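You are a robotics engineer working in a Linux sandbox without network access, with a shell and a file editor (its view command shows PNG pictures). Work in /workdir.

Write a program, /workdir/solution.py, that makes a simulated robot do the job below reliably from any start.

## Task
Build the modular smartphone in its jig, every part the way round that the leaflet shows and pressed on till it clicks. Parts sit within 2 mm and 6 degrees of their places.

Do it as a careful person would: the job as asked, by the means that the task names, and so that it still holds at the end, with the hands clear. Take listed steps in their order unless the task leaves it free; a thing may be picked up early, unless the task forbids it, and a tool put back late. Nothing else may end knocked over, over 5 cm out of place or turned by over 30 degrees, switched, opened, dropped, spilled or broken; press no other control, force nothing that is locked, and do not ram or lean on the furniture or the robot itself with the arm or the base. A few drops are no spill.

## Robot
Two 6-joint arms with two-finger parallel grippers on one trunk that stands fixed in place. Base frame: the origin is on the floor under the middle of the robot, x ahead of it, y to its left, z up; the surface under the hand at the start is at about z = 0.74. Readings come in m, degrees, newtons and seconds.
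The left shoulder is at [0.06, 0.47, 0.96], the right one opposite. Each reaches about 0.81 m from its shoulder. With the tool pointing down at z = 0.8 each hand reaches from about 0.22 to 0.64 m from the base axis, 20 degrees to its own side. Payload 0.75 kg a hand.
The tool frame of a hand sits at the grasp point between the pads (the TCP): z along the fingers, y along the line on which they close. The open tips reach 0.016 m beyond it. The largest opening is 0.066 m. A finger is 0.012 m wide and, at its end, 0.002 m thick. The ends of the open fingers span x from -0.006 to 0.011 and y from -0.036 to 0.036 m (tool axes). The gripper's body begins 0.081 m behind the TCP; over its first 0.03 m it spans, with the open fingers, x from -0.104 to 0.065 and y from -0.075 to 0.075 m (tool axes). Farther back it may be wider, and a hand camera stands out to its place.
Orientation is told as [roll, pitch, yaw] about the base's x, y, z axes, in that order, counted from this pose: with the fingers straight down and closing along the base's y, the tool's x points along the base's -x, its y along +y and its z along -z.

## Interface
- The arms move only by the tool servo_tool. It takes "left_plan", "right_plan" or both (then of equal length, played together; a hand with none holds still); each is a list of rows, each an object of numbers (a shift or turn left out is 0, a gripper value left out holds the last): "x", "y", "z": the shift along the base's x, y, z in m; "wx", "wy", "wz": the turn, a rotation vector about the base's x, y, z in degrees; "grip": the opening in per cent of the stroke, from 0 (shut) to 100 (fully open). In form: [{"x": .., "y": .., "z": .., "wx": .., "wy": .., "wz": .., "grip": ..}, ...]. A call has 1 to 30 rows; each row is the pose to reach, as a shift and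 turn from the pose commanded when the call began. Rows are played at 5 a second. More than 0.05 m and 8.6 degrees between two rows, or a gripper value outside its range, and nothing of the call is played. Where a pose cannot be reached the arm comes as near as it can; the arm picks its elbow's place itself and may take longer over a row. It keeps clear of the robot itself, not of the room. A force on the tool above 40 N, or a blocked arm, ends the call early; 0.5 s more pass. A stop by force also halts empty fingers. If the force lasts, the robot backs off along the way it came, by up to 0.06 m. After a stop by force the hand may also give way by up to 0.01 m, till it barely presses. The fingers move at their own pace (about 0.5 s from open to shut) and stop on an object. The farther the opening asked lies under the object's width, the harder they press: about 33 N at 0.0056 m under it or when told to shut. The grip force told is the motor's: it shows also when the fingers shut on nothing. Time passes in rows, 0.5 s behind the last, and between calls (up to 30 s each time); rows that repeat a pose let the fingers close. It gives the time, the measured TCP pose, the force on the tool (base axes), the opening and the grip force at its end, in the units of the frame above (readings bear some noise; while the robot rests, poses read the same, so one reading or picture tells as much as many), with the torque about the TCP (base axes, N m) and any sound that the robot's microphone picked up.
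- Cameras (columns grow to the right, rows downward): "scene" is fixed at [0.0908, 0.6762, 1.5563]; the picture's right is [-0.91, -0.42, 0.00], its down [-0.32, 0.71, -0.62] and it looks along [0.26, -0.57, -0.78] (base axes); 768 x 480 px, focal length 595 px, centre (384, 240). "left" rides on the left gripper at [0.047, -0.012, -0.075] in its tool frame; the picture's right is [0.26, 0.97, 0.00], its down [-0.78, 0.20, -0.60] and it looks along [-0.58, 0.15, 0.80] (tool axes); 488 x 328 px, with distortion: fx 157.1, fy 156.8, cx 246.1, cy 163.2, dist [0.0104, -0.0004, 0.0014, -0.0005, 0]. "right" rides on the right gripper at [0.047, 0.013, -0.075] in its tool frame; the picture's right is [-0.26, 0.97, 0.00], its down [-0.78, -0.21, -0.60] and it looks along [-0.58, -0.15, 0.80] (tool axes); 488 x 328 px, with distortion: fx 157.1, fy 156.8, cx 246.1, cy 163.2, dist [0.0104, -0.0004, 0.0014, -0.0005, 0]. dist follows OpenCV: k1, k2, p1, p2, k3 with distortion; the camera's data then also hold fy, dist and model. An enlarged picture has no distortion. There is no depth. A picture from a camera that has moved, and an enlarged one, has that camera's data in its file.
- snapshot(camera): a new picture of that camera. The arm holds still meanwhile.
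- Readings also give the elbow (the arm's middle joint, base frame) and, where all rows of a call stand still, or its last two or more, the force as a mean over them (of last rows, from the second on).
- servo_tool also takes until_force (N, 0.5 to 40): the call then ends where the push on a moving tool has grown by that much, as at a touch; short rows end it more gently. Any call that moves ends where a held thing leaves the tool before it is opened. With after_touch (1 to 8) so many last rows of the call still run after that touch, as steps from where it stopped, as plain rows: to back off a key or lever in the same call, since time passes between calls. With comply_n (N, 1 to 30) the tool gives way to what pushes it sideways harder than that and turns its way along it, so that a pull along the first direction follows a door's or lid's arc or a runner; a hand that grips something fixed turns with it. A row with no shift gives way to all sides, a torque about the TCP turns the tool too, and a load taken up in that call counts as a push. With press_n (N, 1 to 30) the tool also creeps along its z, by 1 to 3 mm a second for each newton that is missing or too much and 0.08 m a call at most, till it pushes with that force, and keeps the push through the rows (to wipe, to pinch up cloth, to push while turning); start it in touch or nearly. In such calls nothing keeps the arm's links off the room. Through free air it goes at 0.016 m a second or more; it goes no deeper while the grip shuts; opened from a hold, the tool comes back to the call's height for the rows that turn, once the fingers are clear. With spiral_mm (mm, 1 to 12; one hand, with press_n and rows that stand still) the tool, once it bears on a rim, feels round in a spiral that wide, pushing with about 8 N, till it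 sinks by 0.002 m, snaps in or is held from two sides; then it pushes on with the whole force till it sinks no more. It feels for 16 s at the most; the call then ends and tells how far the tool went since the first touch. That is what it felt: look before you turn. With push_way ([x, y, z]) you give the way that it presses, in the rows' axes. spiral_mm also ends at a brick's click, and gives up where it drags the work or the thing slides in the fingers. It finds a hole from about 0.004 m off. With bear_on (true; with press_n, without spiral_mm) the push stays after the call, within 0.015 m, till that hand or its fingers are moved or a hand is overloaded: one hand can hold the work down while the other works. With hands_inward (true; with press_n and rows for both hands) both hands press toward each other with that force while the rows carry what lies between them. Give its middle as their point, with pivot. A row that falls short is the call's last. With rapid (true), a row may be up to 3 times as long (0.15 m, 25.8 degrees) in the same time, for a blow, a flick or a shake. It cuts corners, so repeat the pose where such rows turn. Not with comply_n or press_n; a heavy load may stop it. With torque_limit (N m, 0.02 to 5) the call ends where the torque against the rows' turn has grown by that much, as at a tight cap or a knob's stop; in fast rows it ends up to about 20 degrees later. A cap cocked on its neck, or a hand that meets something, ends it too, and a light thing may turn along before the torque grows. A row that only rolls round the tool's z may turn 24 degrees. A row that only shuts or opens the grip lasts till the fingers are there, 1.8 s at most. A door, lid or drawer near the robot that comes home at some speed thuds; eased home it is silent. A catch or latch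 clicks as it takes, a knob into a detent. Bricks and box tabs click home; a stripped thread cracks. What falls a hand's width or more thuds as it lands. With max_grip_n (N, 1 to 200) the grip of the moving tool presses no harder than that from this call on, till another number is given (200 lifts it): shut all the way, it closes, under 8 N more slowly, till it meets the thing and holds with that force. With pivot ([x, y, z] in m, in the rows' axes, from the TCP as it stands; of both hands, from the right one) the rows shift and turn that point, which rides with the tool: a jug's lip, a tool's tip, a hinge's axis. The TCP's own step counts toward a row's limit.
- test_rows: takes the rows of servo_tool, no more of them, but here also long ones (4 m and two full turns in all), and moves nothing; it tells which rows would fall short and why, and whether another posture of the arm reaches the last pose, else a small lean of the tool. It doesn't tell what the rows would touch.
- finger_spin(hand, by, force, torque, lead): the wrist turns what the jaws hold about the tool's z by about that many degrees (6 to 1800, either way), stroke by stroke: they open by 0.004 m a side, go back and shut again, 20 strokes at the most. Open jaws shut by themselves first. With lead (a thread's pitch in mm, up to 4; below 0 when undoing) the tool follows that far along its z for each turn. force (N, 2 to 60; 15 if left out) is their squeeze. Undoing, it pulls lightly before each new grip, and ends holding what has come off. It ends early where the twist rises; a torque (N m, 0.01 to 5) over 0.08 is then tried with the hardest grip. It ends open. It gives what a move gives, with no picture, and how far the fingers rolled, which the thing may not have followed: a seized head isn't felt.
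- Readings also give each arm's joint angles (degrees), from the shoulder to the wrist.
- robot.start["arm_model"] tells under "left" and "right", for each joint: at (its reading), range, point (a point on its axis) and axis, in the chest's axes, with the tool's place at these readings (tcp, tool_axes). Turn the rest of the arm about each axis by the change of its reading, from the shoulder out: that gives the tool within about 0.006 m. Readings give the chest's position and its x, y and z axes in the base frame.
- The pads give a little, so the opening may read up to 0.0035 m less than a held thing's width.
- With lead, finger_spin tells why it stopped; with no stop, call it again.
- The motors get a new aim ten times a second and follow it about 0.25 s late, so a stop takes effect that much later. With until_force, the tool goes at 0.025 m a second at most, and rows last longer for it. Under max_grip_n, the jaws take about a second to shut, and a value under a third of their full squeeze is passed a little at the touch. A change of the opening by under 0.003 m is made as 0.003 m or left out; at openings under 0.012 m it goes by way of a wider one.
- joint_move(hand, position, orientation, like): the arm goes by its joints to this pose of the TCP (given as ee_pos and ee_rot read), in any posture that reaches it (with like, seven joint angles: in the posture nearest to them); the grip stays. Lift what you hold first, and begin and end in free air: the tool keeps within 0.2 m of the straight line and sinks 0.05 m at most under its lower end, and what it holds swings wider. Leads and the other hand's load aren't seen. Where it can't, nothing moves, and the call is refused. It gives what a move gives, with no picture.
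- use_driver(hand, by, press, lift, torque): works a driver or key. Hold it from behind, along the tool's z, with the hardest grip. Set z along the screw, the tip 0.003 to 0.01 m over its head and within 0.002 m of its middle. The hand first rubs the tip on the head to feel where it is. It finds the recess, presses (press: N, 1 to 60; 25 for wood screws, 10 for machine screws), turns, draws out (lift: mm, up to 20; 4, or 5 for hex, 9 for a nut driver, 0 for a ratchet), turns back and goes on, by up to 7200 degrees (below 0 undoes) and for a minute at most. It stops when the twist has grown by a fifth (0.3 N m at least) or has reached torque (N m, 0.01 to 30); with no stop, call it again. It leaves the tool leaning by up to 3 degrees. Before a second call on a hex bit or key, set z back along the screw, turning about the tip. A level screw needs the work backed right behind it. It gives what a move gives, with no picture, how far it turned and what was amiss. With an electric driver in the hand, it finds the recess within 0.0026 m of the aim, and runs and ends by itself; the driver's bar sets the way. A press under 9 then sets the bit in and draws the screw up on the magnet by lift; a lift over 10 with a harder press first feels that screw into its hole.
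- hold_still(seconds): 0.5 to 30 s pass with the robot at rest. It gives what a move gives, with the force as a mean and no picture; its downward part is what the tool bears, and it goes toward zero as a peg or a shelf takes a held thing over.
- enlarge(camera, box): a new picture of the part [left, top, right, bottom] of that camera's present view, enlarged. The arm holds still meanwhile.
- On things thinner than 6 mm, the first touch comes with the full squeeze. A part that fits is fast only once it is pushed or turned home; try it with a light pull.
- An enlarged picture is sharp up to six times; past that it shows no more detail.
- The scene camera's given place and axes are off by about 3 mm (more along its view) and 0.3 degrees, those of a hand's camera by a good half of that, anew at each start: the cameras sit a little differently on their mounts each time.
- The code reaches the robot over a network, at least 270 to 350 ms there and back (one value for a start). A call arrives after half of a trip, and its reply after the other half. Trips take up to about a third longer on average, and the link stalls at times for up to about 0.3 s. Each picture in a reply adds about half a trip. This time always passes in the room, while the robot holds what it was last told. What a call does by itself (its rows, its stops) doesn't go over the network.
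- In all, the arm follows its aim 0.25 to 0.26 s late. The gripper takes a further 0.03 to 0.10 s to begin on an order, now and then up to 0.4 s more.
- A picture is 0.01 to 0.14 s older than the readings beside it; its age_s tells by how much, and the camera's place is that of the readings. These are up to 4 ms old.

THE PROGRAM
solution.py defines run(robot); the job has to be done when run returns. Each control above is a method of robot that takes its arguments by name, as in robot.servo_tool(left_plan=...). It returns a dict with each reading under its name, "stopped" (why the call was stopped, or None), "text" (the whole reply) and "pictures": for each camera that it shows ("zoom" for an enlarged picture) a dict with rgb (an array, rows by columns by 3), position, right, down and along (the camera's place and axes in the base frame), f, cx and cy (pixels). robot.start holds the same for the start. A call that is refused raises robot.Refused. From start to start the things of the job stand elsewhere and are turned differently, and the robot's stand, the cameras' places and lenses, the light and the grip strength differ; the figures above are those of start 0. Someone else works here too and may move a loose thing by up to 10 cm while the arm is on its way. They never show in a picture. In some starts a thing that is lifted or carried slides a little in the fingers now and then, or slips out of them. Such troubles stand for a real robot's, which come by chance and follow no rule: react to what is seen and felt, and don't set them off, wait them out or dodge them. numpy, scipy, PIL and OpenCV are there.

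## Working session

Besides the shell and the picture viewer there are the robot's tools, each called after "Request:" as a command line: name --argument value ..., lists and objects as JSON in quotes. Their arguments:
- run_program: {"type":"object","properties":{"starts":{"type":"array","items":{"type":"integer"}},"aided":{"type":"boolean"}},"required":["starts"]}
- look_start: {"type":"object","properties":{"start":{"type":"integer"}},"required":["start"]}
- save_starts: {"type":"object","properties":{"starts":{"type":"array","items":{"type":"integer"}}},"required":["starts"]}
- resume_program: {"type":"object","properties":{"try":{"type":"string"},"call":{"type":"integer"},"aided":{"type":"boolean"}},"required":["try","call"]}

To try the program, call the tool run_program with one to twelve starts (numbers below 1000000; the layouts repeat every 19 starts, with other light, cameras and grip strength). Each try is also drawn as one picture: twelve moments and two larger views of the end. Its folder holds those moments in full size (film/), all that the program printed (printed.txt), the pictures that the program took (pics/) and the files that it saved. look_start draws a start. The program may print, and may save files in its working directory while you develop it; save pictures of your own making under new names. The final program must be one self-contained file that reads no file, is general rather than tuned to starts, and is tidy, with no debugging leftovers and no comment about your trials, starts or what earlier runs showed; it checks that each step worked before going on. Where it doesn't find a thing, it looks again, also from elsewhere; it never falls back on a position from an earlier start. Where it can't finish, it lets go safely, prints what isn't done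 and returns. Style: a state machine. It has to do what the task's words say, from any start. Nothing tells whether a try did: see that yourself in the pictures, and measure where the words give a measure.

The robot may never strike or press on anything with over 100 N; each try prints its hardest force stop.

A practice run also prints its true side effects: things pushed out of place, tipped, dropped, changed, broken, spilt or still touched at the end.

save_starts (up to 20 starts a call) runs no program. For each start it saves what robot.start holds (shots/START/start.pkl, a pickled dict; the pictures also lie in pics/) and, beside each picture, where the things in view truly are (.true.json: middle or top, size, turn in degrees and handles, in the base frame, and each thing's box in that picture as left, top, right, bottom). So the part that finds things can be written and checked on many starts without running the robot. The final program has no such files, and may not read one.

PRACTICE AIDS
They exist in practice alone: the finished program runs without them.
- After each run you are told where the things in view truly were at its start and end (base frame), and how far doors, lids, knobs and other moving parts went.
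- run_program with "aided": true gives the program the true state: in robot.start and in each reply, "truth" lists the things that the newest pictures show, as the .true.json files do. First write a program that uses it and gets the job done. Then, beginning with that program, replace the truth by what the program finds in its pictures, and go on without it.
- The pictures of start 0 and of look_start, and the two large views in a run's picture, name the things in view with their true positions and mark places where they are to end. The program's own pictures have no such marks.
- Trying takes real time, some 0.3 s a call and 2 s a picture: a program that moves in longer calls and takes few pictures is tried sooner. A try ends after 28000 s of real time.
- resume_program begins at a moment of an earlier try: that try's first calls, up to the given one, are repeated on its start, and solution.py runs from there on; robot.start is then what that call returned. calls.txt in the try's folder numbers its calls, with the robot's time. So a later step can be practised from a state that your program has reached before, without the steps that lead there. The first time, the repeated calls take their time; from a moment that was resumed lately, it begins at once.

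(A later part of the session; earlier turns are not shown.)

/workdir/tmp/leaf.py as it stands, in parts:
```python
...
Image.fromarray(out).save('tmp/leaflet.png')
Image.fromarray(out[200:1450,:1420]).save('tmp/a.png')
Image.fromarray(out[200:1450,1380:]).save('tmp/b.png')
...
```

View /workdir/runs/035_start57/film.png

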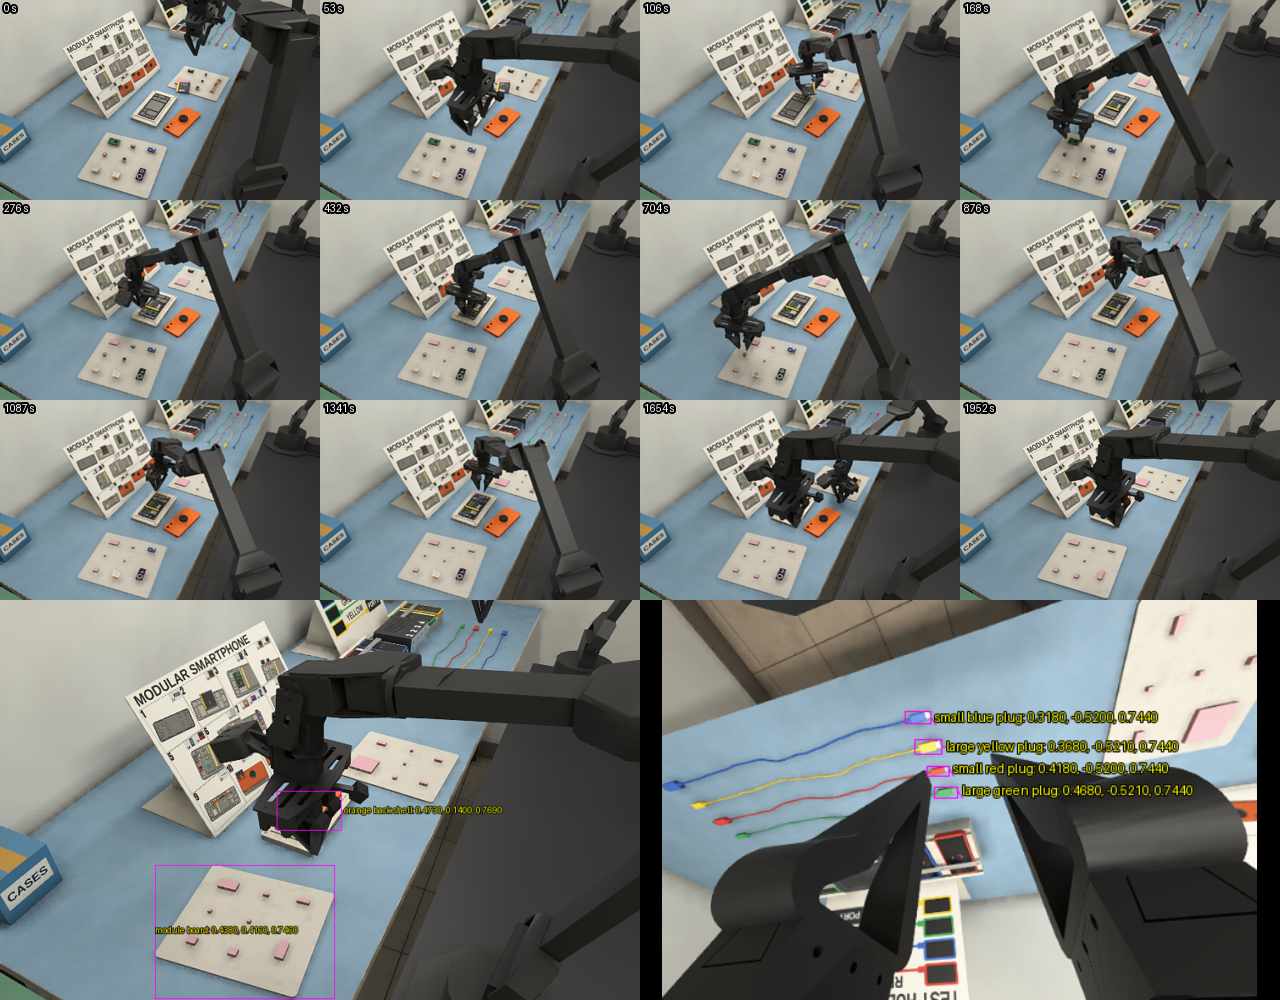

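```bash
cd /workdir; cat dev/p5_task.py
```

```text
# ------------------------------------------------------------------- bench

LANDMARKS, LOOSE = ("jig", *BOARDS), ("back shell", "battery")
AROUND = np.array([(0, 0), (-50, 70), (-50, -70), (40, 70), (40, -70)])  # where to look for what was moved
MIDDLE, EXTENT = np.array([400.0, 0.0, 0.0]), 620  # the part of the bench that the arms can get at
# Places for the left hand that are out of the way; those for the right one lie opposite.
PARKING = (300, 440, 980)
ASIDE = ((280, 110, 1050), PARKING, (330, 700, 980))

# How far things may be off along and about their axes.
LYING_FLAT = (10, 10, 8, 0.3, 0.3, 4)
LYING_ANYHOW = (8, 8, 4, 10, 10, 8)
ON_ITS_POST = (2, 2, 0.3, 0.3, 0.3, 3)
LYING_LEVEL = (4, 4, 0.8, 0.7, 0.7, 6)
IN_THE_FINGERS = (1.5, 0.7, 0.5, 0.5, 1, 2)


def moved(bodies, motion):
    return [body.moved(motion @ body.pose) for body in bodies]


def square(point, half):
    return ring(*point[:2], 2 * half, 2 * half, point[2])


def gap(part, place):
    """How far the corners of a part are from where they are to be, seen from above."""
    return np.abs(apply(inverse(place), part.around(0)[:4]) - part.moved(np.eye(4)).around(0)[:4])[:, :2].max()


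def identify(picture, bodies, others, doubt):
    """Fits bodies that were found by their outline in each way round, level and leaning, and returns the best fit."""
    frame = bodies[0].pose
    leans = [(0, 0), (14, 0), (-14, 0), (0, 14), (0, -14)] if doubt[3] > 1 else [(0, 0)]
    starts = [frame @ pose(turn=about("xyz", (*lean, yaw))) @ inverse(frame) for lean in leans for yaw in (0, 180, 90, 270)]
    return max((Fit(picture, bodies, others, frame, doubt, (32, 24, 12, 6, 3, 2), start) for start in starts), key=lambda fit: fit.score)


def laid_down(part, eye, others):
    """Slides a part along the line of sight till it touches what is under it. Returns that pose."""
    length, width, _ = SIZES[part.name]
    underside = apply(part.pose, [(x * length, y * width, 0) for x in np.linspace(-0.45, 0.45, 7) for y in np.linspace(-0.45, 0.45, 7)])
    shifts = np.arange(-50, 50, 0.25)[:, None] * unit(part.pose[:3, 3] - eye)
    points = underside + shifts[:, None]
    touches = np.minimum(distance(points, others), points[..., 2] - TABLE).min(1) < 0
    return pose(shifts[np.argmax(touches)] * touches.any()) @ part.pose


class Bench:
    """What is known of the things on the bench, and the looks and moves that keep it up to date."""

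    def __init__(self, robot):
        self.robot = robot
        self.arms = [Arm(robot, side) for side in ("left", "right")]
        self.scene = Picture(robot.start["pictures"]["scene"])
        self.things = {}
        self.bases = {}  # the landmark on which a part sits in its proper place
        self.front = None  # where the bench ends toward the robot
        self.lost = {}  # the parts that are looked for, as they were last seen
        self.hints = []  # the score and the place of each fit in the scene camera's latest search
        self.misses = []  # where the present part turned out not to be

    @property
    def jig(self):
        return self.things["jig"].pose

    def seat(self, name):
        return self.jig @ pose(SEATS[name])

    def group(self, name):
        return [self.things[name]] + [self.things[part] for part, base in self.bases.items() if base == name]

    def besides(self, bodies):
        return [body for body in self.things.values() if body.name not in [other.name for other in bodies]]

    def cross(self, arm, tip, opening=None):
        """Takes a hand to a pose, over the top of everything on the bench."""
        shifts = [np.maximum((CLEAR - end[0, 3], 0, CARRY - arm.lowest(end)), 0) for end in (arm.tip, tip)]
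        ends = [pose(shift) @ end for shift, end in zip(shifts, (arm.tip, tip)) if shift.max() > 1]
        near = np.all(np.abs(arm.miss(tip)) < (10, 10, 99, 10, 10, 10))
        arm.travel(*([] if near else ends), tip, opening=opening)

    def park(self, arm, place=PARKING):
        tip = pose(place * np.array([1, np.sign(arm.shoulder[1]), 1]), FINGERS_DOWN)
        if np.linalg.norm(arm.miss(tip)[:3]) > 70:
            self.cross(arm, tip)

    def go(self, arm, tip, opening=None):
        """Takes a hand to a pose, with the other one out of its way."""
        self.park(self.arms[arm is self.arms[0]])
        self.cross(arm, tip, opening)

    def overlook(self, names):
        """Looks for these things with the scene camera, with the arms now here, now there. Tells whether all were found."""
        missing, self.hints = list(names), []
        for place in ASIDE:
            for arm in sorted(self.arms, key=lambda arm: arm.tip[1, 3] * arm.shoulder[1]):
                self.park(arm, place)
            self.scene = Picture(self.robot.snapshot(camera="scene")["pictures"]["scene"]).moved(self.scene.pose)
            missing = [name for name in missing if not self.spot(name)]
            if not missing:
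                break
        return not missing

    def spot(self, name):
        """Looks for one thing in the scene camera's picture. A landmark lies flat on the bench, which tells about the camera's place."""
        at = pose(MIDDLE + (TABLE + FLOOR_HEIGHT * (name == "jig")) * UP)
        if name in self.things:
            bodies = moved(self.group(name), at @ inverse(self.things[name].pose))
        else:
            bodies = [Body(name, at)] + [Body(part, at @ pose((x, y, POST_TOP))) for part, (x, y) in BOARDS.get(name, {}).items()]
        others = self.besides(bodies) + [ROBOT]
        grain = np.clip(SIZES[name][1] / 28, 1, 3)
        for motion in search(self.scene, bodies, others if name in LANDMARKS else [], at[:3, 3], EXTENT, range(0, 360, 6), grain, 3):
            guess = moved(bodies, motion)
            picture = enlarge(self.robot, "scene", self.scene, guess[0].around(20))
            fit = identify(picture, guess, others, LYING_FLAT if name in LANDMARKS else LYING_ANYHOW)
            found = fit.motion @ guess[0].pose
            self.hints.append((fit.score, *guess[0].middle[:2]))
            if fit.score > 0.55 and (name in LANDMARKS or fit.score > 0.65 and evidence(picture, Body(name, found), others) > 0.5):
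                level = flat(*found[:2, 3], at[2, 3], yaw_of(found)) @ inverse(found) if name in LANDMARKS else np.eye(4)
                self.scene.pose = level @ self.scene.pose
                self.things.update({body.name: body for body in moved(guess, level @ fit.motion)})
                self.bases.update({body.name: name for body in bodies[1:]})
                if name in SEATS:
                    self.things[name].pose = laid_down(self.things[name], self.scene.pose[:3, 3], others[:-1])
                return True
        return False

    def find_front(self):
        """Follows the bare bench in the scene camera's picture from the things toward the robot, and returns where it ends."""
        things = list(self.things.values())
        corners = np.vstack([body.corners() for body in things])
        low, high = corners.min(0), corners.max(0)
        xs, ys = np.meshgrid(np.arange(high[0], low[0] - 90, -3), np.arange(low[1], high[1], 3), indexing="ij")
        ground = np.dstack([xs, ys, TABLE + 0 * xs])
        colours, shown = np.log(np.abs(self.scene.colours(self.scene.project(ground)[0])) + 20), self.scene.shows(ground)
        between = colours[shown & (xs > low[0]) & (distance(ground, things) > 10)]
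        colour = np.median(between[between[:, 2] > np.median(between[:, 2]) - 0.2], axis=0)
        bare = np.sum(shown & (np.abs(colours - colour).max(-1) < 0.3), axis=1) > 15
        return xs[np.cumprod(bare | (xs[:, 0] > low[0])).sum() - 1, 0]

    def orient(self, arm):
        """Learns from two looks at the jig where an arm truly is."""
        for height, turns in ((110, (0,)), (90, (-60, 60))):
            self.go(*easiest([arm], viewpoints([arm], self.jig[:3, 3], height, turns), self.jig), STROKE)
            if arm.oriented or arm.calibrate():
                self.take_bearings(arm, "jig")
        if not arm.oriented:
            raise Trouble("the fingertips aren't seen")

    def take_bearings(self, arm, name=None):
        """Learns from a picture of a landmark, the nearest one if none is named, where a hand truly is."""
        tip = arm.tip
        below = np.r_[tip[:2, 3], TABLE + POST_TOP]
        away, name = (0, name) if name else min((distance(below, [self.things[name]]), name) for name in LANDMARKS)
        if away > 40:
            return
        group = self.group(name)
        others = arm.bodies() + self.besides(group + arm.bodies())
        hidden = [np.abs(body.corners() - below)[:, :2].max() for body in others if body.name in SEATS and distance(tip[:3, 3], [body]) < 30]
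        picture = arm.photo(square(below, max([40 + away, *hidden]) + 30) if tip[2, 3] < CARRY + 25 else group[0].around(30))
        doubt = (3, 3, 1.5, 0.5, 0.5, 0.6) if arm.oriented else (15, 15, 15, 5, 5, 5)
        fit = match(picture, group, others, pose(tip[:3, 3]), doubt, 25 if arm.oriented else 70, 8)
        if fit.score < 0.45:
            raise Trouble(f"the {name} isn't seen")
        seen = inverse(fit.motion) @ tip
        miss = difference(tip, seen)
        if name != "jig" and (np.hypot(*miss[:2]) > 6 or abs(miss[5]) > 1.5):
            slide = flat(*tip[:2, 3], 0, miss[5]) @ flat(*-seen[:2, 3], 0)
            for body in group:
                body.pose = slide @ body.pose
            seen = slide @ seen
        arm.learn(seen @ inverse(arm.tip_in_tool), (1.5, 1.5, 1, 0.3, 0.3, 0.4))

    def locate(self, arm, part):
        """Fits a part near the place where it is thought to lie. A loose one is taken to rest on what is
        under it, unless another pose fits clearly better. Tells whether it is there."""
        picture, others, seat = arm.photo(part.around(6)), self.besides([part]), self.seat(part.name)
        if part.name in self.bases:
            guesses = [(part, ON_ITS_POST, 0)]
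        elif part.upright and gap(part, seat) < 2.5:
            guesses = [(part.moved(flat(*part.pose[:2, 3], seat[2, 3] + RESTING_HEIGHT, yaw_of(part.pose))), LYING_LEVEL, 0), (part, LYING_ANYHOW, 0.08)]
        else:
            resting = [at_rest(part, picture.pose[:3, 3], others, share) for share in (0.85, 1.0)]
            guesses = [(guess, resting_doubt(guess), 0) for guess in resting] + [(part, LYING_ANYHOW, 0.08)]
        score, found = 0.0, part
        for guess, doubt, margin in guesses:
            fit = match(picture, [guess], arm.bodies() + others, pose(guess.middle), doubt, 8, 12)
            if fit.score > score + margin:
                score, found = fit.score, guess.moved(fit.motion @ guess.pose)
            if score > 0.85:
                break
        there = score > 0.42 and (part.name in self.bases or evidence(picture, found, arm.bodies() + others) > -0.1)
        if there:
            part.pose = found.pose
        return there

    def check_hold(self, arm):
        """Measures how the part sits in the fingers. Tells whether it is seen there."""
        *hand, part = arm.bodies()
        fit = match(arm.photo(part.around(5)), [part], hand + self.besides([part]), arm.tip, IN_THE_FINGERS, 6, 8)
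        if fit.score > 0.45:
            arm.held.pose = inverse(arm.tip) @ fit.motion @ part.pose
        return fit.score > 0.45

    def sight(self, name, point, height, span):
        """Looks for a part within span of a point, with a hand at that height. Returns the evidence and the part for each sighting."""
        tips = viewpoints(self.arms, point, height, (-90, -60, -30, 0, 30, 60, 90))
        if not self.front < point[0] < self.jig[0, 3] + 230 or min(strain(arm, tips, self.jig).min() for arm in self.arms) > 10:
            return []
        arm, tip = easiest(self.arms, tips, self.jig)
        try:
            self.go(arm, tip, STROKE)
            self.take_bearings(arm)
        except Trouble as trouble:
            print(f"looking for the {name}: {trouble}")
        picture = arm.photo(square(point, span + 0.25 * np.linalg.norm(SIZES[name])))
        seen = sightings(picture, name, point, span, arm.bodies(), list(self.things.values()))
        return [(weight - 0.5 * sum(np.linalg.norm(part.middle - miss) < 6 for miss in self.misses), part)
                for weight, part in seen if part.middle[0] > self.front]

    def suspects(self, name, places):
        """Yields the points around these places that look from high up as if the part lay there, each point once."""
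        spots = []
        for place in places:
            for weight, part in sorted(self.sight(name, np.r_[place, TABLE + 10], 55, 70), key=lambda sighting: -sighting[0]):
                if weight > 0.1 and all(np.linalg.norm(part.middle - spot) > 12 for spot in spots):
                    spots.append(part.middle)
                    yield part.middle

    def rounds(self, name, last):
        """Yields the spots for each round of the search, and the evidence that will do at its end: where the
        part was last seen and around there; where the scene camera hints at it; all over the bench."""
        if last:
            below = at_rest(last, last.middle + 100 * UP, list(self.things.values())).middle
            yield itertools.chain([below], self.suspects(name, below[:2] + AROUND)), 0.7
        self.overlook([name])
        self.things.pop(name, None)
        yield self.suspects(name, [place for _, *place in sorted(self.hints, reverse=True)[:3]]), 1.0
        xs, ys = np.arange(max(self.front + 70, 260), self.jig[0, 3] + 200, 100), self.jig[1, 3] + np.arange(-500, 401, 100)
        start = (last.pose if last else self.jig)[:2, 3]
        yield self.suspects(name, sorted(itertools.product(xs, ys), key=lambda place: np.hypot(*(place - start)))), 0.2

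    def find(self, name):
        """Looks closely at one spot after the other till a part is seen beyond doubt, or else takes the likeliest sighting.
        The way in which it last lay decides among those that look alike. Tells whether it was found."""
        self.bases.pop(name, None)
        last = self.lost[name] = self.things.pop(name, self.lost.get(name))
        best, found = 0.0, None
        for spots, enough in self.rounds(name, last):
            for spot in spots:
                for weight, part in self.sight(name, spot, 35, 8 + 0.5 * np.linalg.norm(SIZES[name])):
                    weight -= np.linalg.norm(difference(part.pose, last.pose if last else self.jig)[3:]) / 1500
                    if weight > best:
                        best, found = weight, part
                if best > 1.2:
                    break
            if best > enough:
                self.things[name] = found
                return True
        return False


# ----------------------------------------------------------- state machine

PAD_GIVE = 1.2  # the opening reads that much less than the width of what is held
PUSHES = (12, 20, 28, 33, 37)
TROUBLES_ALLOWED, PLANS_ALLOWED, PRESSES_ALLOWED = 8, 30, 5  # for each part


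class Assembly:
    """The state machine. Each state is a method that returns the next one."""

    def __init__(self, robot):
        self.bench = Bench(robot)
        self.to_do = list(SEATS)
        self.arm = self.route = None
        self.failed = []  # the poses in which the fingers failed to take the present part
        self.troubles = self.plans = self.presses = 0

    @property
    def part(self):
        return self.bench.things[self.to_do[0]]

    @property
    def clicked(self):
        """Whether one more catch has taken than has let go."""
        return sum(arm.clicks - len(arm.pops) for arm in self.bench.arms) > 0

    @property
    def gripping(self):
        return abs(self.arm.opening + PAD_GIVE - self.route.width) < 2

    def run(self):
        state = self.survey
        while state:
            try:
                state = state()
            except (Trouble, self.bench.robot.Refused) as trouble:
                print(f"{self.to_do[0] if self.to_do else 'parking'}: {trouble}")
                self.troubles += 1
                if self.troubles > TROUBLES_ALLOWED + 3:
                    break
                state = self.recover if self.troubles <= TROUBLES_ALLOWED and self.to_do else self.give_up
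        print("Not done: " + ", ".join(self.to_do) if self.to_do else "The phone is built.")

    def survey(self):
        """Finds what lies on the bench with the scene camera, and where the arms truly are."""
        bench = self.bench
        bench.overlook([name for name in (*LANDMARKS, *LOOSE) if name in BOARDS or name not in bench.things])
        if not all(name in bench.things for name in LANDMARKS):
            raise Trouble("the jig or a board isn't seen")
        bench.front = bench.front or bench.find_front()
        for arm in bench.arms:
            bench.orient(arm)
        return self.plan

    def plan(self):
        """Decides what the present part needs next."""
        bench, name = self.bench, self.to_do[0]
        self.plans += 1
        if self.clicked:
            return self.advance
        if self.plans > PLANS_ALLOWED:
            return self.give_up
        if name not in bench.things:
            return self.find
        if self.part.upright and gap(self.part, bench.seat(name)) < 1.5 and self.presses < PRESSES_ALLOWED:
            return self.press
        self.route = Route(self.part, bench.seat(name), bench.besides([self.part]), bench.arms, bench.jig, bench.front, self.failed)
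        self.arm = self.route.arm
        return self.pick

    def pick(self):
        bench, arm, part, route = self.bench, self.arm, self.part, self.route
        planned = part.pose
        self.failed.append(planned @ route.grip)
        bench.go(arm, raised(part.pose @ route.grip, 30), route.width + route.spare)
        bench.take_bearings(arm)
        if not bench.locate(arm, part):
            return self.missed
        if np.abs(difference(part.pose, planned)).max() > 8:
            self.failed.pop()
            return self.plan
        arm.settle(raised(part.pose @ route.grip, 10), (1.5, 1.5, 1.2))
        if not bench.locate(arm, part):
            return self.missed
        arm.settle(part.pose @ route.grip, (1.2, 0.6, 1.2), touch=2.0 if part.upright else 3.0)
        bench.bases.pop(part.name, None)
        arm.grip(route.width - 6)
        if not self.gripping:
            if arm.opening < 2:
                bench.misses.append(part.middle)
            raise Trouble("the fingers didn't close on the part")
        self.failed.clear()
        held = inverse(arm.tip) @ part.pose
        held[1, 3] -= (held @ route.grip)[1, 3]  # the fingers centre it
        arm.held, self.presses = part.moved(held), 0
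        arm.step(raised(arm.tip, max(CARRY - 20 - part.pose[2, 3], 12)))
        bench.check_hold(arm)
        return self.turn if route.purpose == "turn" else self.set_down

    def missed(self):
        """The part isn't seen where it was thought to be."""
        self.bench.misses.append(self.part.middle)
        return self.find

    def turn(self):
        """Stands a part that isn't upright on an edge and lets go, so that it tips over toward upright."""
        bench, arm = self.bench, self.arm
        tip = self.route.goal @ inverse(arm.held.pose)
        bench.go(arm, raised(tip, 23))
        arm.settle(raised(tip, 7), (2.5, 2, 1.5), touch=8)
        if not arm.land(tip, 1.5):
            arm.land(raised(tip, -3), 1.5)
        arm.ease_off()
        self.let_go(8)
        return self.find

    def set_down(self):
        bench, arm, last = self.bench, self.arm, self.route.purpose == "seat"
        goal = raised(self.route.goal, RESTING_HEIGHT * last)

        def above(height=0.0):
            return raised(goal @ inverse(arm.held.pose), height)

        def measure():
            bench.take_bearings(arm)
            if not bench.check_hold(arm) and last:
                raise Trouble("the part isn't seen in the fingers")

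        def within(tolerance):
            return gap(arm.bodies()[-1], goal) < tolerance + 2 * (not last)

        bench.go(arm, above(23))
        measure()
        arm.settle(above(7), (1.5, 1.5, 0.8))
        measure()
        for attempt in arm.landings(above, 0.7, 14):
            down = within(2.0) and arm.bears_at(goal[2, 3])
            if self.clicked or down and within(0.8) or attempt % 4 == 3:
                arm.ease_off()
                if self.clicked:
                    return self.release
                measure()
                if down and within(0.8):
                    return self.release
        raise Trouble("the part doesn't come down in its place")

    def let_go(self, spare):
        arm = self.arm
        self.part.pose = arm.bodies()[-1].pose
        arm.held = None
        arm.grip(self.route.width + spare)
        arm.step(raised(arm.tip, 12))

    def release(self):
        self.let_go(4)
        return self.plan if self.clicked else self.inspect

    def inspect(self):
        bench, arm = self.bench, self.arm
        arm.travel(raised(arm.tip, 8), opening=max(arm.opening, 35))
        bench.take_bearings(arm)
        return self.plan if bench.locate(arm, self.part) else self.find

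    def press(self):
        """Presses the present part, at first gently. If a catch was heard to let go, the parts near that place get their turn."""
        bench, seated = self.bench, self.bench.group("jig")[1:]
        pops = [place for arm in bench.arms for place in arm.pops]
        suspects = [self.part] + sorted(seated, key=lambda body: min([distance(place, [body]) for place in pops], default=0))[:3 * bool(pops)]
        part = suspects[self.presses % len(suspects)]
        self.presses += 1
        arm, tip = pressing_pose(part.name, bench.seat(part.name), [body for body in seated if body is not part], bench.arms, bench.jig)
        self.arm = arm
        bench.go(arm, raised(tip, 16), 0)
        bench.take_bearings(arm)
        arm.settle(raised(tip, 6), (1.5, 1.5, 1.5))
        for _ in arm.landings(lambda: tip, 1.5, 10):
            if self.clicked:
                break
            if np.hypot(*arm.miss(tip)[:2]) < 1.1:
                arm.press(PUSHES[:3 + self.presses // 2])
                break
        arm.step(raised(arm.tip, 12))
        return self.plan if self.clicked else self.inspect

    def advance(self):
        bench, name = self.bench, self.to_do.pop(0)
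        bench.things[name], bench.bases[name] = Body(name, bench.seat(name)), "jig"
        print(f"{name}: clicked into its seat")
        self.troubles = self.plans = self.presses = 0
        self.failed, bench.misses = [], []
        for arm in bench.arms:
            arm.clicks, arm.pops = 0, []
        return self.plan if self.to_do else self.finish

    def find(self):
        if not self.bench.find(self.to_do[0]):
            raise Trouble("the part isn't found")
        return self.plan

    def recover(self):
        """Backs off upward, and goes on according to what the hand still holds."""
        arm = self.arm
        if not arm:
            return self.survey
        if arm.held and (self.clicked or not self.gripping):
            self.part.pose, arm.held = arm.bodies()[-1].pose, None
        if arm.squeezing and not arm.held:
            arm.grip(arm.opening + 5)
        arm.step(raised(arm.tip, max(CARRY - arm.lowest(arm.tip), 0)))
        if arm.held:
            return self.put_aside
        if self.clicked:
            return self.plan
        return self.survey if self.troubles % 3 == 0 else self.find

    def put_aside(self):
        """Chooses a free place where what the hand holds can be set down, to be taken anew."""
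        bench, arm = self.bench, self.arm
        part, others = self.part, bench.besides([self.part])
        tips = resting_places(part, others, bench.arms, bench.front) @ lying(part.name, part.face) @ inverse(arm.held.pose)
        _, tip = easiest([arm], tips, bench.jig, headroom(tips, others))
        self.route.goal, self.route.purpose = tip @ arm.held.pose, "rest"
        return self.set_down

    def give_up(self):
        """Lowers what the hand still holds onto what is under it, and lets go."""
        arm = self.arm
        if arm and arm.held:
            part = arm.bodies()[-1]
            corners = part.corners()
            ground = np.maximum(surface(corners, self.bench.besides([part]), 1), TABLE)
            down = raised(arm.tip, -np.min(corners[:, 2] - ground))
            arm.held = None
            try:
                arm.step(down)
            finally:
                arm.grip(arm.opening + 6)
        return self.finish

    def finish(self):
        for arm in self.bench.arms:
            self.bench.park(arm)


def run(robot):
    Assembly(robot).run()
```

```bash
cd /workdir; tail -5 runs/035_start57/calls.txt | cut -c1-400; ls runs/035_start57/pics | wc -l; ls dev; df -h /workdir | tail -1
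```

```text
965 1940.0 s servo_tool
966 1942.0 s servo_tool
967 1943.8 s servo_tool
968 1946.4 s servo_tool
969 1952.0 s servo_tool
742
__pycache__
build.py
calib.py
dbg.py
mk.sh
p0_head.py
p1_models.tpl
p2_vision.py
p3_arm.py
p4_plan.py
p5_task.py
sol.py
u.py
v.py
x.py
/dev/vda        252G  3.2G   79G   4% /
```

```bash
cd /workdir; cat dev/p3_arm.py
```

```text
# -------------------------------------------------------------------- arms

UPPER_ARM, FOREARM, HAND = 305.9, 300.0, 199.7
STROKE = 66.0
TOUCH = 3.0  # N that tell that a hand bears on something
SHOULDER = np.eye(6)[1]
# For each joint, in degrees: how far its aim has to lead before it overcomes its friction,
# and how far it strays from move to move.
STICKING = np.array([0.22, 0.25, 0.4, 0.03, 0.03, 0.3])
STRAYING = np.array([0.12, 0.12, 0.2, 0.13, 0.22, 0.15])
STIFFNESS = np.radians([43, 265, 227, 78, 37, 10])  # N m to the degree
WEIGHTS = np.array([9.1, 4.7, 2.3])  # N at the elbow, the wrist and the tool that make the arm sag
# The outermost points of a hand with open fingers, from the middle between its fingertips.
HAND_POINTS = np.array([(x, side * y, z) for side in (-1, 0, 1) for x, y, z in (
    (-104, 20, -108), (-85, 20, -106), (-66, 20, -104), (-28, 72, -95), (20, 72, -95), (60, 15, -91), (39, 20, -76),
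    (-20, 58, -68), (19, 58, -75), (-18, 52, -50), (15, 54, -50))], float)


class Trouble(Exception):
    """A step didn't work."""


class Arm:
    """One arm with its hand and camera.

    tip is the true pose of the middle between the fingertips' ends. It is reckoned from the readings,
    the joints' offsets that were learnt from pictures, and what the last picture left over.
    """

    def __init__(self, robot, side):
        self.robot, self.side = robot, side
        start = robot.start
        self.shoulder = 1000 * (start["chest position"] + np.array(start["arm_model"][side]["point"][1]) @ start["chest axes"])
        self.offsets, self.shift, self.turn = np.zeros(6), np.eye(4), np.eye(4)
        self.displacement, self.doubt = np.zeros(3), np.diag([1.5, 1.5, 1.5, 3, 3, 3, 5, 5, 5]) ** 2
        self.held, self.oriented = None, False
        self.clicks, self.pops = 0, []  # how often a catch was heard to take, and where the hand was when one let go
        self.keep_off = 20.0  # from the robot and the leaflet
        self.relax()
        self.tip_in_tool = pose((TIP_X, 0, TIP_Z))
        self.read(start)
        self.first_view = Picture(start["pictures"][side])
        self.mount = inverse(self.forward(self.joints)) @ self.first_view.pose

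    def forward(self, joints):
        """The tool's pose for these angles: waist, shoulder, elbow, roll, pitch and twist."""
        upper = about("ZY", joints[:2])
        fore = upper @ about("y", joints[2])
        hand = fore @ about("ZYZ", joints[3:])
        return pose(self.shoulder + UPPER_ARM * upper[:, 2] + FOREARM * fore[:, 2] + HAND * hand[:, 2], hand)

    def backward(self, tool):
        """The angles for a pose of the tool, or for each of a list of poses."""
        x, y, z = (tool[..., :3, 3] - HAND * tool[..., :3, 2] - self.shoulder).T
        elbow = np.arccos(np.clip((x * x + y * y + z * z - UPPER_ARM ** 2 - FOREARM ** 2) / (2 * UPPER_ARM * FOREARM), -1, 1))
        lift = np.arctan2(np.hypot(x, y), z) - np.arctan2(FOREARM * np.sin(elbow), UPPER_ARM + FOREARM * np.cos(elbow))
        waist = np.arctan2(y, x)
        xs, ys, zs = (about("zy", -np.degrees([waist, lift + elbow]).T) @ tool[..., :3, :3]).T
        return np.degrees([waist, lift, elbow, np.arctan2(zs[1], zs[0]), np.arccos(zs[2]), np.arctan2(ys[2], -xs[2])]).T

    def true_tool(self, joints):
        return self.shift @ self.forward(joints + self.offsets) @ self.turn

    def joints_for(self, tip):
        return self.backward(inverse(self.shift) @ tip @ inverse(self.turn @ self.tip_in_tool)) - self.offsets

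    @property
    def tip(self):
        return self.tip_at(self.joints)

    @property
    def view(self):
        return self.first_view.moved(self.true_tool(self.joints) @ self.mount)

    def bodies(self):
        """The fingers, and what they hold."""
        tool = self.true_tool(self.joints)
        return fingers(tool, self.opening) + ([self.held.moved(self.tip @ self.held.pose)] if self.held else [])

    def photo(self, points):
        return enlarge(self.robot, self.side, self.view, points)

    def learn(self, tool, doubt):
        """Takes in where a picture shows the tool to be, with that doubt along and about the base's axes."""
        def miss(errors):
            return difference(pose(errors[6:]) @ self.forward(self.joints + errors[:6]), tool)
        errors = before = np.r_[self.offsets, self.displacement]
        for _ in range(3):
            slopes = np.transpose([miss(errors + step) - miss(errors - step) for step in 0.5 * np.eye(9)])
            gain = self.doubt @ slopes.T @ np.linalg.inv(slopes @ self.doubt @ slopes.T + np.diag(doubt) ** 2)
            errors = before - gain @ (miss(errors) + slopes @ (before - errors))
        self.doubt = self.doubt - gain @ slopes @ self.doubt + 0.001 * np.eye(9)
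        self.offsets, self.displacement, self.oriented = errors[:6], errors[6:], True
        model = self.forward(self.joints + self.offsets)
        self.shift, self.turn = pose((tool - model)[:3, 3]), pose(turn=model[:3, :3].T @ tool[:3, :3])

    def calibrate(self):
        """Finds the open fingertips in the camera's picture."""
        tool = self.true_tool(self.joints)
        picture = self.photo(apply(tool, [(x, y, TIP_Z) for x in (-12, 12) for y in (-42, 42)]))
        starts = [tool @ pose((x, y, 0)) @ inverse(tool) for x in (0, -3, 3) for y in (0, -3, 3)]
        fits = [Fit(picture, self.bodies(), [], self.tip, (3, 3, 3, 0.05, 0.05, 0.05), (20, 12, 6, 3, 2), start) for start in starts]
        fit = max(fits, key=lambda fit: fit.score)
        if fit.score > 0.68:
            self.mount = inverse(fit.motion @ tool) @ picture.pose
        return fit.score > 0.68

    def tip_at(self, joints):
        return self.true_tool(joints) @ self.tip_in_tool

    def miss(self, tip):
        return difference(self.tip, tip)

    def levers(self, joints):
        """How the fingertips move along and about the base's axes for a degree of each joint."""
        return np.transpose([difference(self.tip_at(joints + step), self.tip_at(joints - step)) for step in 0.5 * np.eye(6)])

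    def leaning(self, force):
        """How far the joints' aims have to lead for the fingertips to push down with this force."""
        return -np.degrees(force * self.levers(self.joints)[2]) / 1000 / STIFFNESS

    def command_for(self, joints):
        """The pose to be commanded for the sagging arm to rest at these angles."""
        def energy(angles):
            tool = self.forward(angles)
            return WEIGHTS @ (UPPER_ARM * np.cos(np.radians(angles[1])), tool[2, 3] - HAND * tool[2, 2], tool[2, 3]) / 1000
        torques = np.degrees([energy(joints + step) - energy(joints - step) for step in 0.5 * np.eye(6)])
        return self.forward(joints + torques / STIFFNESS)

    def sticking(self, joints):
        """The shoulder sticks the more, the farther the arm reaches out."""
        return self.friction + SHOULDER * np.linalg.norm((self.forward(joints)[:3, 3] - self.shoulder)[:2]) / 1000

    def read(self, reply):
        side = self.side
        turn = about("xyz", reply[side + "_ee_rot"]) @ np.diag([-1.0, 1.0, -1.0])
        self.joints = self.backward(pose(1000 * np.array(reply[side + "_ee_pos"]), turn))
        self.force = np.array(reply.get(side + "_mean force", reply[side + "_wrist_force"]))
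        self.opening = 1000 * reply[side + "_grip_width"]
        self.squeezing = reply[side + "_grasp_force"] > 3 and self.opening > 2
        heard = "".join(line for line in reply["text"].splitlines() if line.startswith("heard"))
        self.clicks += heard.count("snap") + heard.count("click")
        self.pops += [self.tip[:3, 3]] * heard.count("pop")

    def play(self, aims, opening=None):
        """Leads the joints' aim through these angles, a row for each, or more where the step is long."""
        played = [self.joints + self.lead]
        for joints in aims:
            step = np.linalg.norm(difference(self.forward(joints), self.forward(played[-1])).reshape(2, 3), axis=1)
            played += list(np.linspace(played[-1], joints, 2 + int(np.max(step / (40, 7))))[1:])
        grip = {} if opening is None else {"grip": float(np.clip(100 * opening / STROKE, 0, 100))}
        for first in range(0, len(played) - 1, 30):
            start, *tools = [self.command_for(joints) for joints in played[first:first + 31]]
            steps = [(difference(tool, start) / (1000, 1000, 1000, 1, 1, 1)).round(6).tolist() for tool in tools]
            rows = [dict(zip(("x", "y", "z", "wx", "wy", "wz"), step), **grip) for step in steps]
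            reply = self.robot.servo_tool(**{self.side + "_plan": rows})
            self.read(reply)
            self.keep_off += 5 * ("robot's body" in reply["text"])
            if reply["stopped"] or "out of reach" in reply["text"]:
                self.relax()
                raise Trouble(reply["stopped"] or "the arm falls short")
        self.lead = played[-1] - self.joints

    def relax(self):
        """Forgets what was learnt about the joints' aims and friction."""
        self.lead, self.friction = np.zeros(6), STICKING.copy()
        self.unsure = np.array([np.diag([1.0, 0.4 * band]) ** 2 for band in STICKING])

    def follow(self, path, ways, opening=None):
        """Moves through these angles in free air. Each joint is led by its friction in the way that it
        goes, and is left at rest in the end. Where the joints stop tells about their aims and friction."""
        travelled = np.abs(path[-1] - self.joints).max()
        aims = [joints + way * self.sticking(joints) for joints, way in zip([self.joints, *path], [ways[0], *ways])]
        self.play(aims + aims[-1:] * 2 + [path[-1]], opening)
        self.unsure += np.diag([0.03 + min(0.03 * travelled, 0.7), 0.01]) ** 2
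        slopes = np.c_[np.ones(6), ways[-1]]
        spread = np.einsum("jab,jb->ja", self.unsure, slopes)
        noise = STRAYING ** 2 + ((1 - np.abs(ways[-1])) * 2 * self.friction) ** 2
        gain = spread / (np.sum(spread * slopes, axis=1) + noise)[:, None]
        self.unsure -= gain[:, :, None] * spread[:, None, :]
        self.friction = np.clip(self.friction + gain[:, 1] * self.lead, 0, 3 * STICKING)
        self.lead = self.lead * (1 - gain[:, 0])

    def lowest(self, tip):
        """The height of the lowest point of the hand at that pose, or of what it holds."""
        return apply(tip, np.vstack([HAND_POINTS, self.held.corners() if self.held else np.zeros(3)]))[:, 2].min()

    def line(self, start, end):
        """Joint angles close together between these two. The wrist keeps over a straight line,
        and rises where the turning hand would dip."""
        first, last = self.forward(start), self.forward(end)
        heights = [self.lowest(self.tip_at(joints)) for joints in (start, end)]
        path = [start]
        for share in np.linspace(0, 1, 31)[1:]:
            blend = first + share * (last - first)
            tool = pose(blend[:3, 3] - HAND * blend[:3, 2] + HAND * unit(blend[:3, 2]), np.c_[blend[:3, :2], unit(blend[:3, 2])])
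            joints = np.r_[self.backward(tool)[:5], start[5] + share * (end[5] - start[5])]
            dip = np.interp(share, (0, 1), heights) - self.lowest(self.tip_at(joints))
            path.append(self.backward(raised(self.forward(joints), max(dip, 0))))

    def travel(self, *tips, opening=None):
        """Goes through these poses on straight lines."""
        path, ways = [self.joints], []
        for tip in tips:
            line = self.line(path[-1], self.joints_for(tip))
            tools = [self.forward(joints) for joints in line]
            steps = np.array([difference(a, b) for a, b in zip(tools, tools[1:])]).reshape(-1, 2, 3)
            rows = np.r_[0, np.cumsum((np.linalg.norm(steps, axis=2) / (20, 6)).max(1))]
            marks = np.linspace(0, rows[-1], int(rows[-1]) + 2)
            leg = np.transpose([np.interp(marks, rows, angles) for angles in line.T])
            path += list(leg[1:])
            ways += list(np.clip(np.diff(leg, axis=0) / 0.08, -1, 1))
        self.follow(path[1:], ways, opening)

    def nearest(self, tip, slack):
        """The joint angles for a short move. Waist, elbow and twist stick, so they stay where they
        are nearly right, and the wrist makes up for it."""
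        joints = self.joints_for(tip)
        free = np.abs(joints - self.joints) >= slack * np.array([0.25, 0, 0.6, 0, 0, 0.5])
        joints = np.where(free, joints, self.joints)
        weights = np.array([1, 1, 1, 0.05, 0.05, 0.3])
        wanted = weights * difference(tip, self.tip_at(joints))
        joints[free] += np.linalg.lstsq(weights[:, None] * self.levers(joints)[:, free], wanted, rcond=None)[0]
        return joints

    def step(self, tip, slack=1.0):
        """A short, slow move."""
        joints = self.nearest(tip, slack)
        rows = 1 + int(np.linalg.norm(self.miss(tip)[:3]) / 2.5)
        self.follow(np.linspace(self.joints, joints, rows + 1)[1:], [np.clip((joints - self.joints) / 0.08, -1, 1)] * rows)

    def settle(self, tip, tolerance, touch=0.0):
        """Short moves till the fingertips are within tolerance of that pose: sideways, upright and in degrees.
        It will also do if they bear on something up to touch mm above it."""
        for attempt in range(20):
            miss, allowed = self.miss(tip), np.array(tolerance)[[0, 0, 1, 2, 2, 2]] * (1 + attempt / 15)
            if np.all(np.abs(miss) <= allowed):
                return
            if self.force[2] > 5 and 0 < miss[2] < touch and np.all(np.abs(np.delete(miss / allowed, 2)) < 2):
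                return self.relax()
            if self.force[2] > 8 and attempt:
                break
            self.step(tip)
        self.relax()
        raise Trouble("the hand doesn't come to its place")

    def land(self, tip, slack):
        """Sinks from a little above, by the shoulder alone, till the fingertips or what they hold bear at
        about that pose. Tells whether they do."""
        joints = self.nearest(tip, slack)
        sticking, poised = self.sticking(joints), np.where(SHOULDER, self.joints, joints)
        aims = [poised + np.clip((joints - self.joints) / 0.08, -1, 1) * sticking * (1 - SHOULDER)] * 2 + [poised + SHOULDER * sticking]
        for beyond in (2, 4.5, 7):
            end = joints + SHOULDER * (sticking + self.leaning(2.5) - beyond / self.levers(joints)[2, 1])
            self.play(aims + list(np.linspace(aims[-1], end, 6)[1:]) + [end] * 2)
            if self.force[2] > TOUCH or self.miss(tip)[2] < -2:
                break
            aims = [end]
        return self.force[2] > TOUCH

    def landings(self, target, slack, tries):
        """Lands at the pose that target() gives, and as long as the caller asks for more, lifts and lands
        again, aiming off by what the landings missed so far."""
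        missed = np.zeros(3)
        for attempt in range(tries):
            aim = pose(-missed / (attempt + 2)) @ target()
            self.land(aim, slack)
            missed[:2] += np.clip(self.miss(aim)[:2], -2, 2)
            yield attempt
            self.step(raised(target(), max(self.miss(target())[2], 0) + 4))

    def bears_at(self, height):
        """A picture tells least well how far off the held part is. Corrects that by the height at which it is
        known to bear, and tells whether it was about there."""
        part = self.bodies()[-1].pose
        ray, below = part[:3, 3] - self.view.pose[:3, 3], height - part[2, 3]
        self.held.pose = inverse(self.tip) @ pose(0.6 * np.clip(below, -2.5, 2.5) * ray / ray[2]) @ part
        return abs(below) < 2

    def press(self, forces):
        """Pushes down with one force after the other till something clicks or the fingertips slide, and eases off."""
        joints, start, clicks, lean = self.joints, self.tip, self.clicks, self.leaning(1.0)
        poised = joints + SHOULDER * self.sticking(joints)
        for low, high in zip([4, *forces], forces):
            self.play([poised + force * lean for force in [*np.linspace(low, high, 4), high, high]])
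            if self.clicks > clicks or self.force[2] > 31 or np.hypot(*self.miss(start)[:2]) > 1.8:
                break
        self.play([poised + share * high * lean for share in (0.6, 0.3, 0)] + [self.joints] * 2)

    def ease_off(self):
        self.play([self.joints] * 2)

    def grip(self, opening):
        self.play([self.joints + self.lead] * 3, opening)
```

```bash
cd /workdir; head -c 600 runs/035_start57/calls.txt; ls runs/035_start57/pics | head -8; cat runs/035_start57/printed.txt | head -30; cat tmp/pv.py; cat dev/mk.sh; cat dev/dbg.py
```

```text
1 0.2 s snapshot
2 5.7 s enlarge
3 11.0 s enlarge
4 15.1 s enlarge
5 21.0 s enlarge
6 29.9 s enlarge
7 37.1 s servo_tool
8 41.3 s servo_tool
9 41.6 s enlarge
10 42.2 s enlarge
11 46.5 s servo_tool
12 46.8 s enlarge
13 52.6 s servo_tool
14 59.4 s servo_tool
15 60.6 s servo_tool
16 60.9 s enlarge
17 61.5 s enlarge
18 65.7 s servo_tool
19 66.0 s enlarge
20 73.6 s servo_tool
21 75.0 s servo_tool
22 81.8 s servo_tool
23 82.8 s servo_tool
24 83.1 s enlarge
25 83.6 s enlarge
26 87.3 s servo_tool
27 89.5 s servo_tool
28 89.8 s enlarge
29 92.7 s servo_tool
30 94.7 s servo_tool
31 98.3 s servo_tool
32 9000_left.json
000_left.png
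000_right.json
000_right.png
000_scene.json
000_scene.png
001_scene.json
001_scene.png
battery: clicked into its seat
logic board: clicked into its seat
silver camera: clicked into its seat
gold camera: clicked into its seat
earpiece: clicked into its seat
red camera: clicked into its seat
chip shield: clicked into its seat
vibration module: clicked into its seat
headphone module: the part isn't seen in the fingers
headphone module: the part isn't seen in the fingers
headphone module: the part isn't seen in the fingers
headphone module: the part isn't seen in the fingers
headphone module: the part isn't seen in the fingers
headphone module: clicked into its seat
socket board: stopped in row 17 (left hand): the held thing left the tool; the commanded pose is now the measured one
socket board: clicked into its seat
card reader: clicked into its seat
speaker: clicked into its seat
flex strip: clicked into its seat
back shell: clicked into its seat
lens bezel: clicked into its seat
The phone is built.
# pv.py cols zoom run:call[:r] ... : best fit of the picture taken at that call
from fv import *
ims=[]; cache={}
for a in sys.argv[3:]:
    run,n,*raw=a.split(':'); n=int(n)
    if run not in cache: cache={run:fits(run)}
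    FF=cache[run]; m=min(F['n'] for F in FF[0] if F['n']>=n); i=max((i for i,F in enumerate(FF[0]) if F['n']==m),key=lambda i:FF[0][i]['score'])
    F,p,b,o=view(FF,i); z=float(sys.argv[2])*488/p.size[0]
    im=overlay(p,[x.moved(F['motion']@x.pose) for x in b],o,z=z) if not raw else cv2.resize((255*(p.rgb/255)**.7).astype(np.uint8),None,fx=z,fy=z,interpolation=cv2.INTER_CUBIC)
    cv2.putText(im,'%s #%d @%d %.2f'%(run[-2:],i,F['n'],F['score']),(4,16),0,.55,(255,0,255),2); ims.append(im)
tile(ims,int(sys.argv[1]))
#!/bin/bash
# mk.sh [run call state]: builds sol.py and a logging solution.py
cd /workdir; python dev/build.py
if [ -n "$1" ]; then B="dbg.resume(robot,'$1',$2,'$3').run()"; else B="Assembly(robot).run()"; fi
cat > solution.py <<EOT
import sys; sys.path.insert(0,'/workdir/dev')
import dbg, sol
from sol import *
def run(robot): dbg.harness(robot,sol,body)
def body(robot): $B
EOT
"""development harness: logs calls, fits and states"""
import sys; sys.path.insert(0,'/workdir/dev')
import numpy as np, pickle, os, time, cv2, traceback, functools
np.set_printoptions(precision=2,suppress=True,linewidth=200)
CAP=2600
class Cap(BaseException): pass
class Logged:
    def __init__(s,robot): s._r=robot; s.start=robot.start; s.Refused=robot.Refused; s.log=[]; s.n=0; s.last=robot.start; s.truth=None
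    def __getattr__(s,name):
        f=getattr(s._r,name)
        def call(**k):
            if s.n>=CAP: say('== cap [] @%d'%s.n); raise Cap()
            s.n+=1; r=f(**k)
            s.log.append((s.n,name,k,{a:b for a,b in r.items() if a not in('pictures',)}))
            if 'time' in r: s.last=r
            if r.get('truth'): s.truth=r['truth']
            extra=[l for l in r['text'].split('\n') if l.startswith(('heard','stopped','Stopped')) or 'out of reach' in l]
            if extra or r.get('stopped'): say('   !!',s.n,r.get('stopped'),extra)
            return r
        return call
import io
STATES={}
class P(pickle.Pickler):
    def persistent_id(s,o):
        if isinstance(o,Logged): return ('robot',0)
        if isinstance(o,np.ndarray) and o.ndim==3 and o.size>1e5: return ('rgb',0)
        if isinstance(o,list):
            import sol
            for k,v in sol.SHAPES.items():
                if v is o: return ('shape',k)
def dumps(o):
    f=io.BytesIO(); P(f).dump(o); return f.getvalue()
def loads(b,robot):
    import sol
    class U(pickle.Unpickler):
        def persistent_load(s,k): return robot if k[0]=='robot' else sol.SHAPES[k[1]] if k[0]=='shape' else None
    return U(io.BytesIO(b)).load()
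def resume(robot,run,n,name):
    import glob
    A=loads(pickle.load(open(sorted(glob.glob(f'/workdir/runs/{run}*/states.pkl'))[0],'rb'))[n,name],robot); robot.n=n
    for o,d in [(A,dict(presses=0,failed=[])),(A.bench,dict(misses=[],lost={},hints=[]))]+[(a,dict(pops=[],keep_off=20.,squeezing=False)) for a in A.bench.arms]:
        for k,v in d.items(): o.__dict__.setdefault(k,v)
    A.survey=getattr(A,name); return A
FITS=[]; PICS=[]; LOG=sys.stdout
def say(*a): print(*a,file=LOG,flush=True)
def patch(sol,robot):
    init=sol.Fit.__init__
    def new(self,picture,bodies,others,frame,doubt,reaches,start=np.eye(4)):
        init(self,picture,bodies,others,frame,doubt,reaches,start)
        if not PICS or PICS[-1][0] is not picture.rgb:
            if PICS: PICS[-1][0]=None
            PICS.append([picture.rgb,cv2.imencode('.png',picture.rgb.astype(np.uint8))[1]])
        lite=lambda B:[(x.name,x.pose,x.solids is sol.FINGERS[1]) for x in B]
        FITS.append(dict(n=robot.n,pic=len(PICS)-1,cam=(picture.f,picture.centre,picture.pose),bodies=lite(bodies),others=lite(others),frame=frame,doubt=doubt,reaches=reaches,start=start,motion=self.motion,score=self.score,found=self.found))
        say('      fit#%d @%d'%(len(FITS)-1,robot.n),bodies[0].name,'%.2f'%self.score,sol.to_vector(sol.inverse(frame)@self.motion@frame))
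    sol.Fit.__init__=new
    def wrap(cls,name,after):
        f=getattr(cls,name)
        @functools.wraps(f)
        def g(self,*a,**k):
            n=robot.n
            try: return f(self,*a,**k)
            finally: after(self,name,robot.n-n,*a)
        setattr(cls,name,g)
    def moved(arm,name,calls,*a):
        tips=[x for x in a if isinstance(x,np.ndarray) and x.shape==(4,4)]
        say('    %s %s @%d (%d)'%(arm.side[0].upper(),name,robot.n,calls),arm.miss(tips[-1]) if tips else arm.tip[:3,3],'Fz %.1f open %.1f'%(arm.force[2],arm.opening),'r %.0f'%np.hypot(*(arm.tip[:3,3]-arm.shoulder)[:2]))
    for n in('travel','settle','land','press','grip','ease_off'): wrap(sol.Arm,n,moved)
    def state(name):
        f=getattr(sol.Assembly,name)
        @functools.wraps(f)
        def g(self):
            say('== %s %s @%d t=%.0f'%(name,self.to_do[:1],robot.n,robot.last['time']))
            self.__dict__.pop('survey',None)
            if name in('plan','set_down','press','find','recover'): STATES[robot.n,name]=dumps(self)
            try: r=f(self)
            except sol.Trouble as t: say('   TROUBLE',t); raise
            if name=='plan' and r==self.pick: say('   route',self.arm.side,'tilt %.0f'%(180-sol.tilt_of(self.part.pose@self.route.grip)),'width',self.route.width,'+',self.route.spare,'cost %.1f'%self.route.cost,self.route.purpose,'' if self.route.purpose=='seat' else '%s lean %.0f hand %.0f'%(self.route.goal[:3,3],sol.tilt_of(self.route.goal),180-sol.tilt_of(self.route.goal@self.route.grip)),'from',self.part.pose[:3,3],'yaw %.0f tilt %.0f'%(sol.yaw_of(self.part.pose),sol.tilt_of(self.part.pose)))
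            if name=='inspect' and self.to_do[0] in self.bench.things: say('   in seat',sol.to_vector(sol.inverse(self.bench.seat(self.to_do[0]))@self.part.pose))
            return r
        setattr(sol.Assembly,name,g)
    for n,f in list(vars(sol.Assembly).items()):
        if callable(f) and f.__code__.co_argcount==1 and not n.startswith('_') and n not in('run',): state(n)
def harness(robot,sol,body):
    global LOG
    LOG=open('log.txt','w')
    r=Logged(robot); patch(sol,r)
    try: body(r)
    except Cap: print('call cap reached')
    finally:
        LOG.flush(); pickle.dump(STATES,open('states.pkl','wb'))
        pickle.dump((robot.start,r.log),open('log.pkl','wb')); pickle.dump((FITS,[p[1] for p in PICS]),open('fits.pkl','wb'))
```

```bash
cd /workdir; cat > tmp/sheet.py <<'E'
# sheet.py rundir t0 t1 cols width [step]: contact sheet of the program's pictures between two times
import sys,glob,cv2,numpy as np
run,t0,t1,cols,w=sys.argv[1],float(sys.argv[2]),float(sys.argv[3]),int(sys.argv[4]),int(sys.argv[5]); step=int(sys.argv[6]) if len(sys.argv)>6 else 1
calls=[l.split() for l in open(run+'/calls.txt')]
shots=[(int(c[0]),float(c[1])) for c in calls if c[3] in('snapshot','enlarge')]
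pics=[p for p in sorted(glob.glob(run+'/pics/*.png')) if '/000_' not in p]
print(len(shots),len(pics))
ims=[]
for (n,t),p in zip(shots,pics):
    if t0<=t<=t1:
        im=cv2.imread(p); s=w/max(im.shape[1],im.shape[0]*1.3); im=cv2.resize(im,None,fx=s,fy=s,interpolation=cv2.INTER_AREA)
        c=np.zeros((int(w/1.3)+1,w+1,3),np.uint8); c[:im.shape[0],:im.shape[1]]=im
        cv2.putText(c,'%d %ds'%(n,t),(3,13),0,.45,(255,0,255),1); ims.append(c)
ims=ims[::step]
while len(ims)%cols: ims.append(0*ims[0])
cv2.imwrite('tmp/a.png',np.vstack([np.hstack(ims[i:i+cols]) for i in range(0,len(ims),cols)]))
E
python tmp/sheet.py runs/035_start57 840 1130 8 200
```

```text
368 368
```

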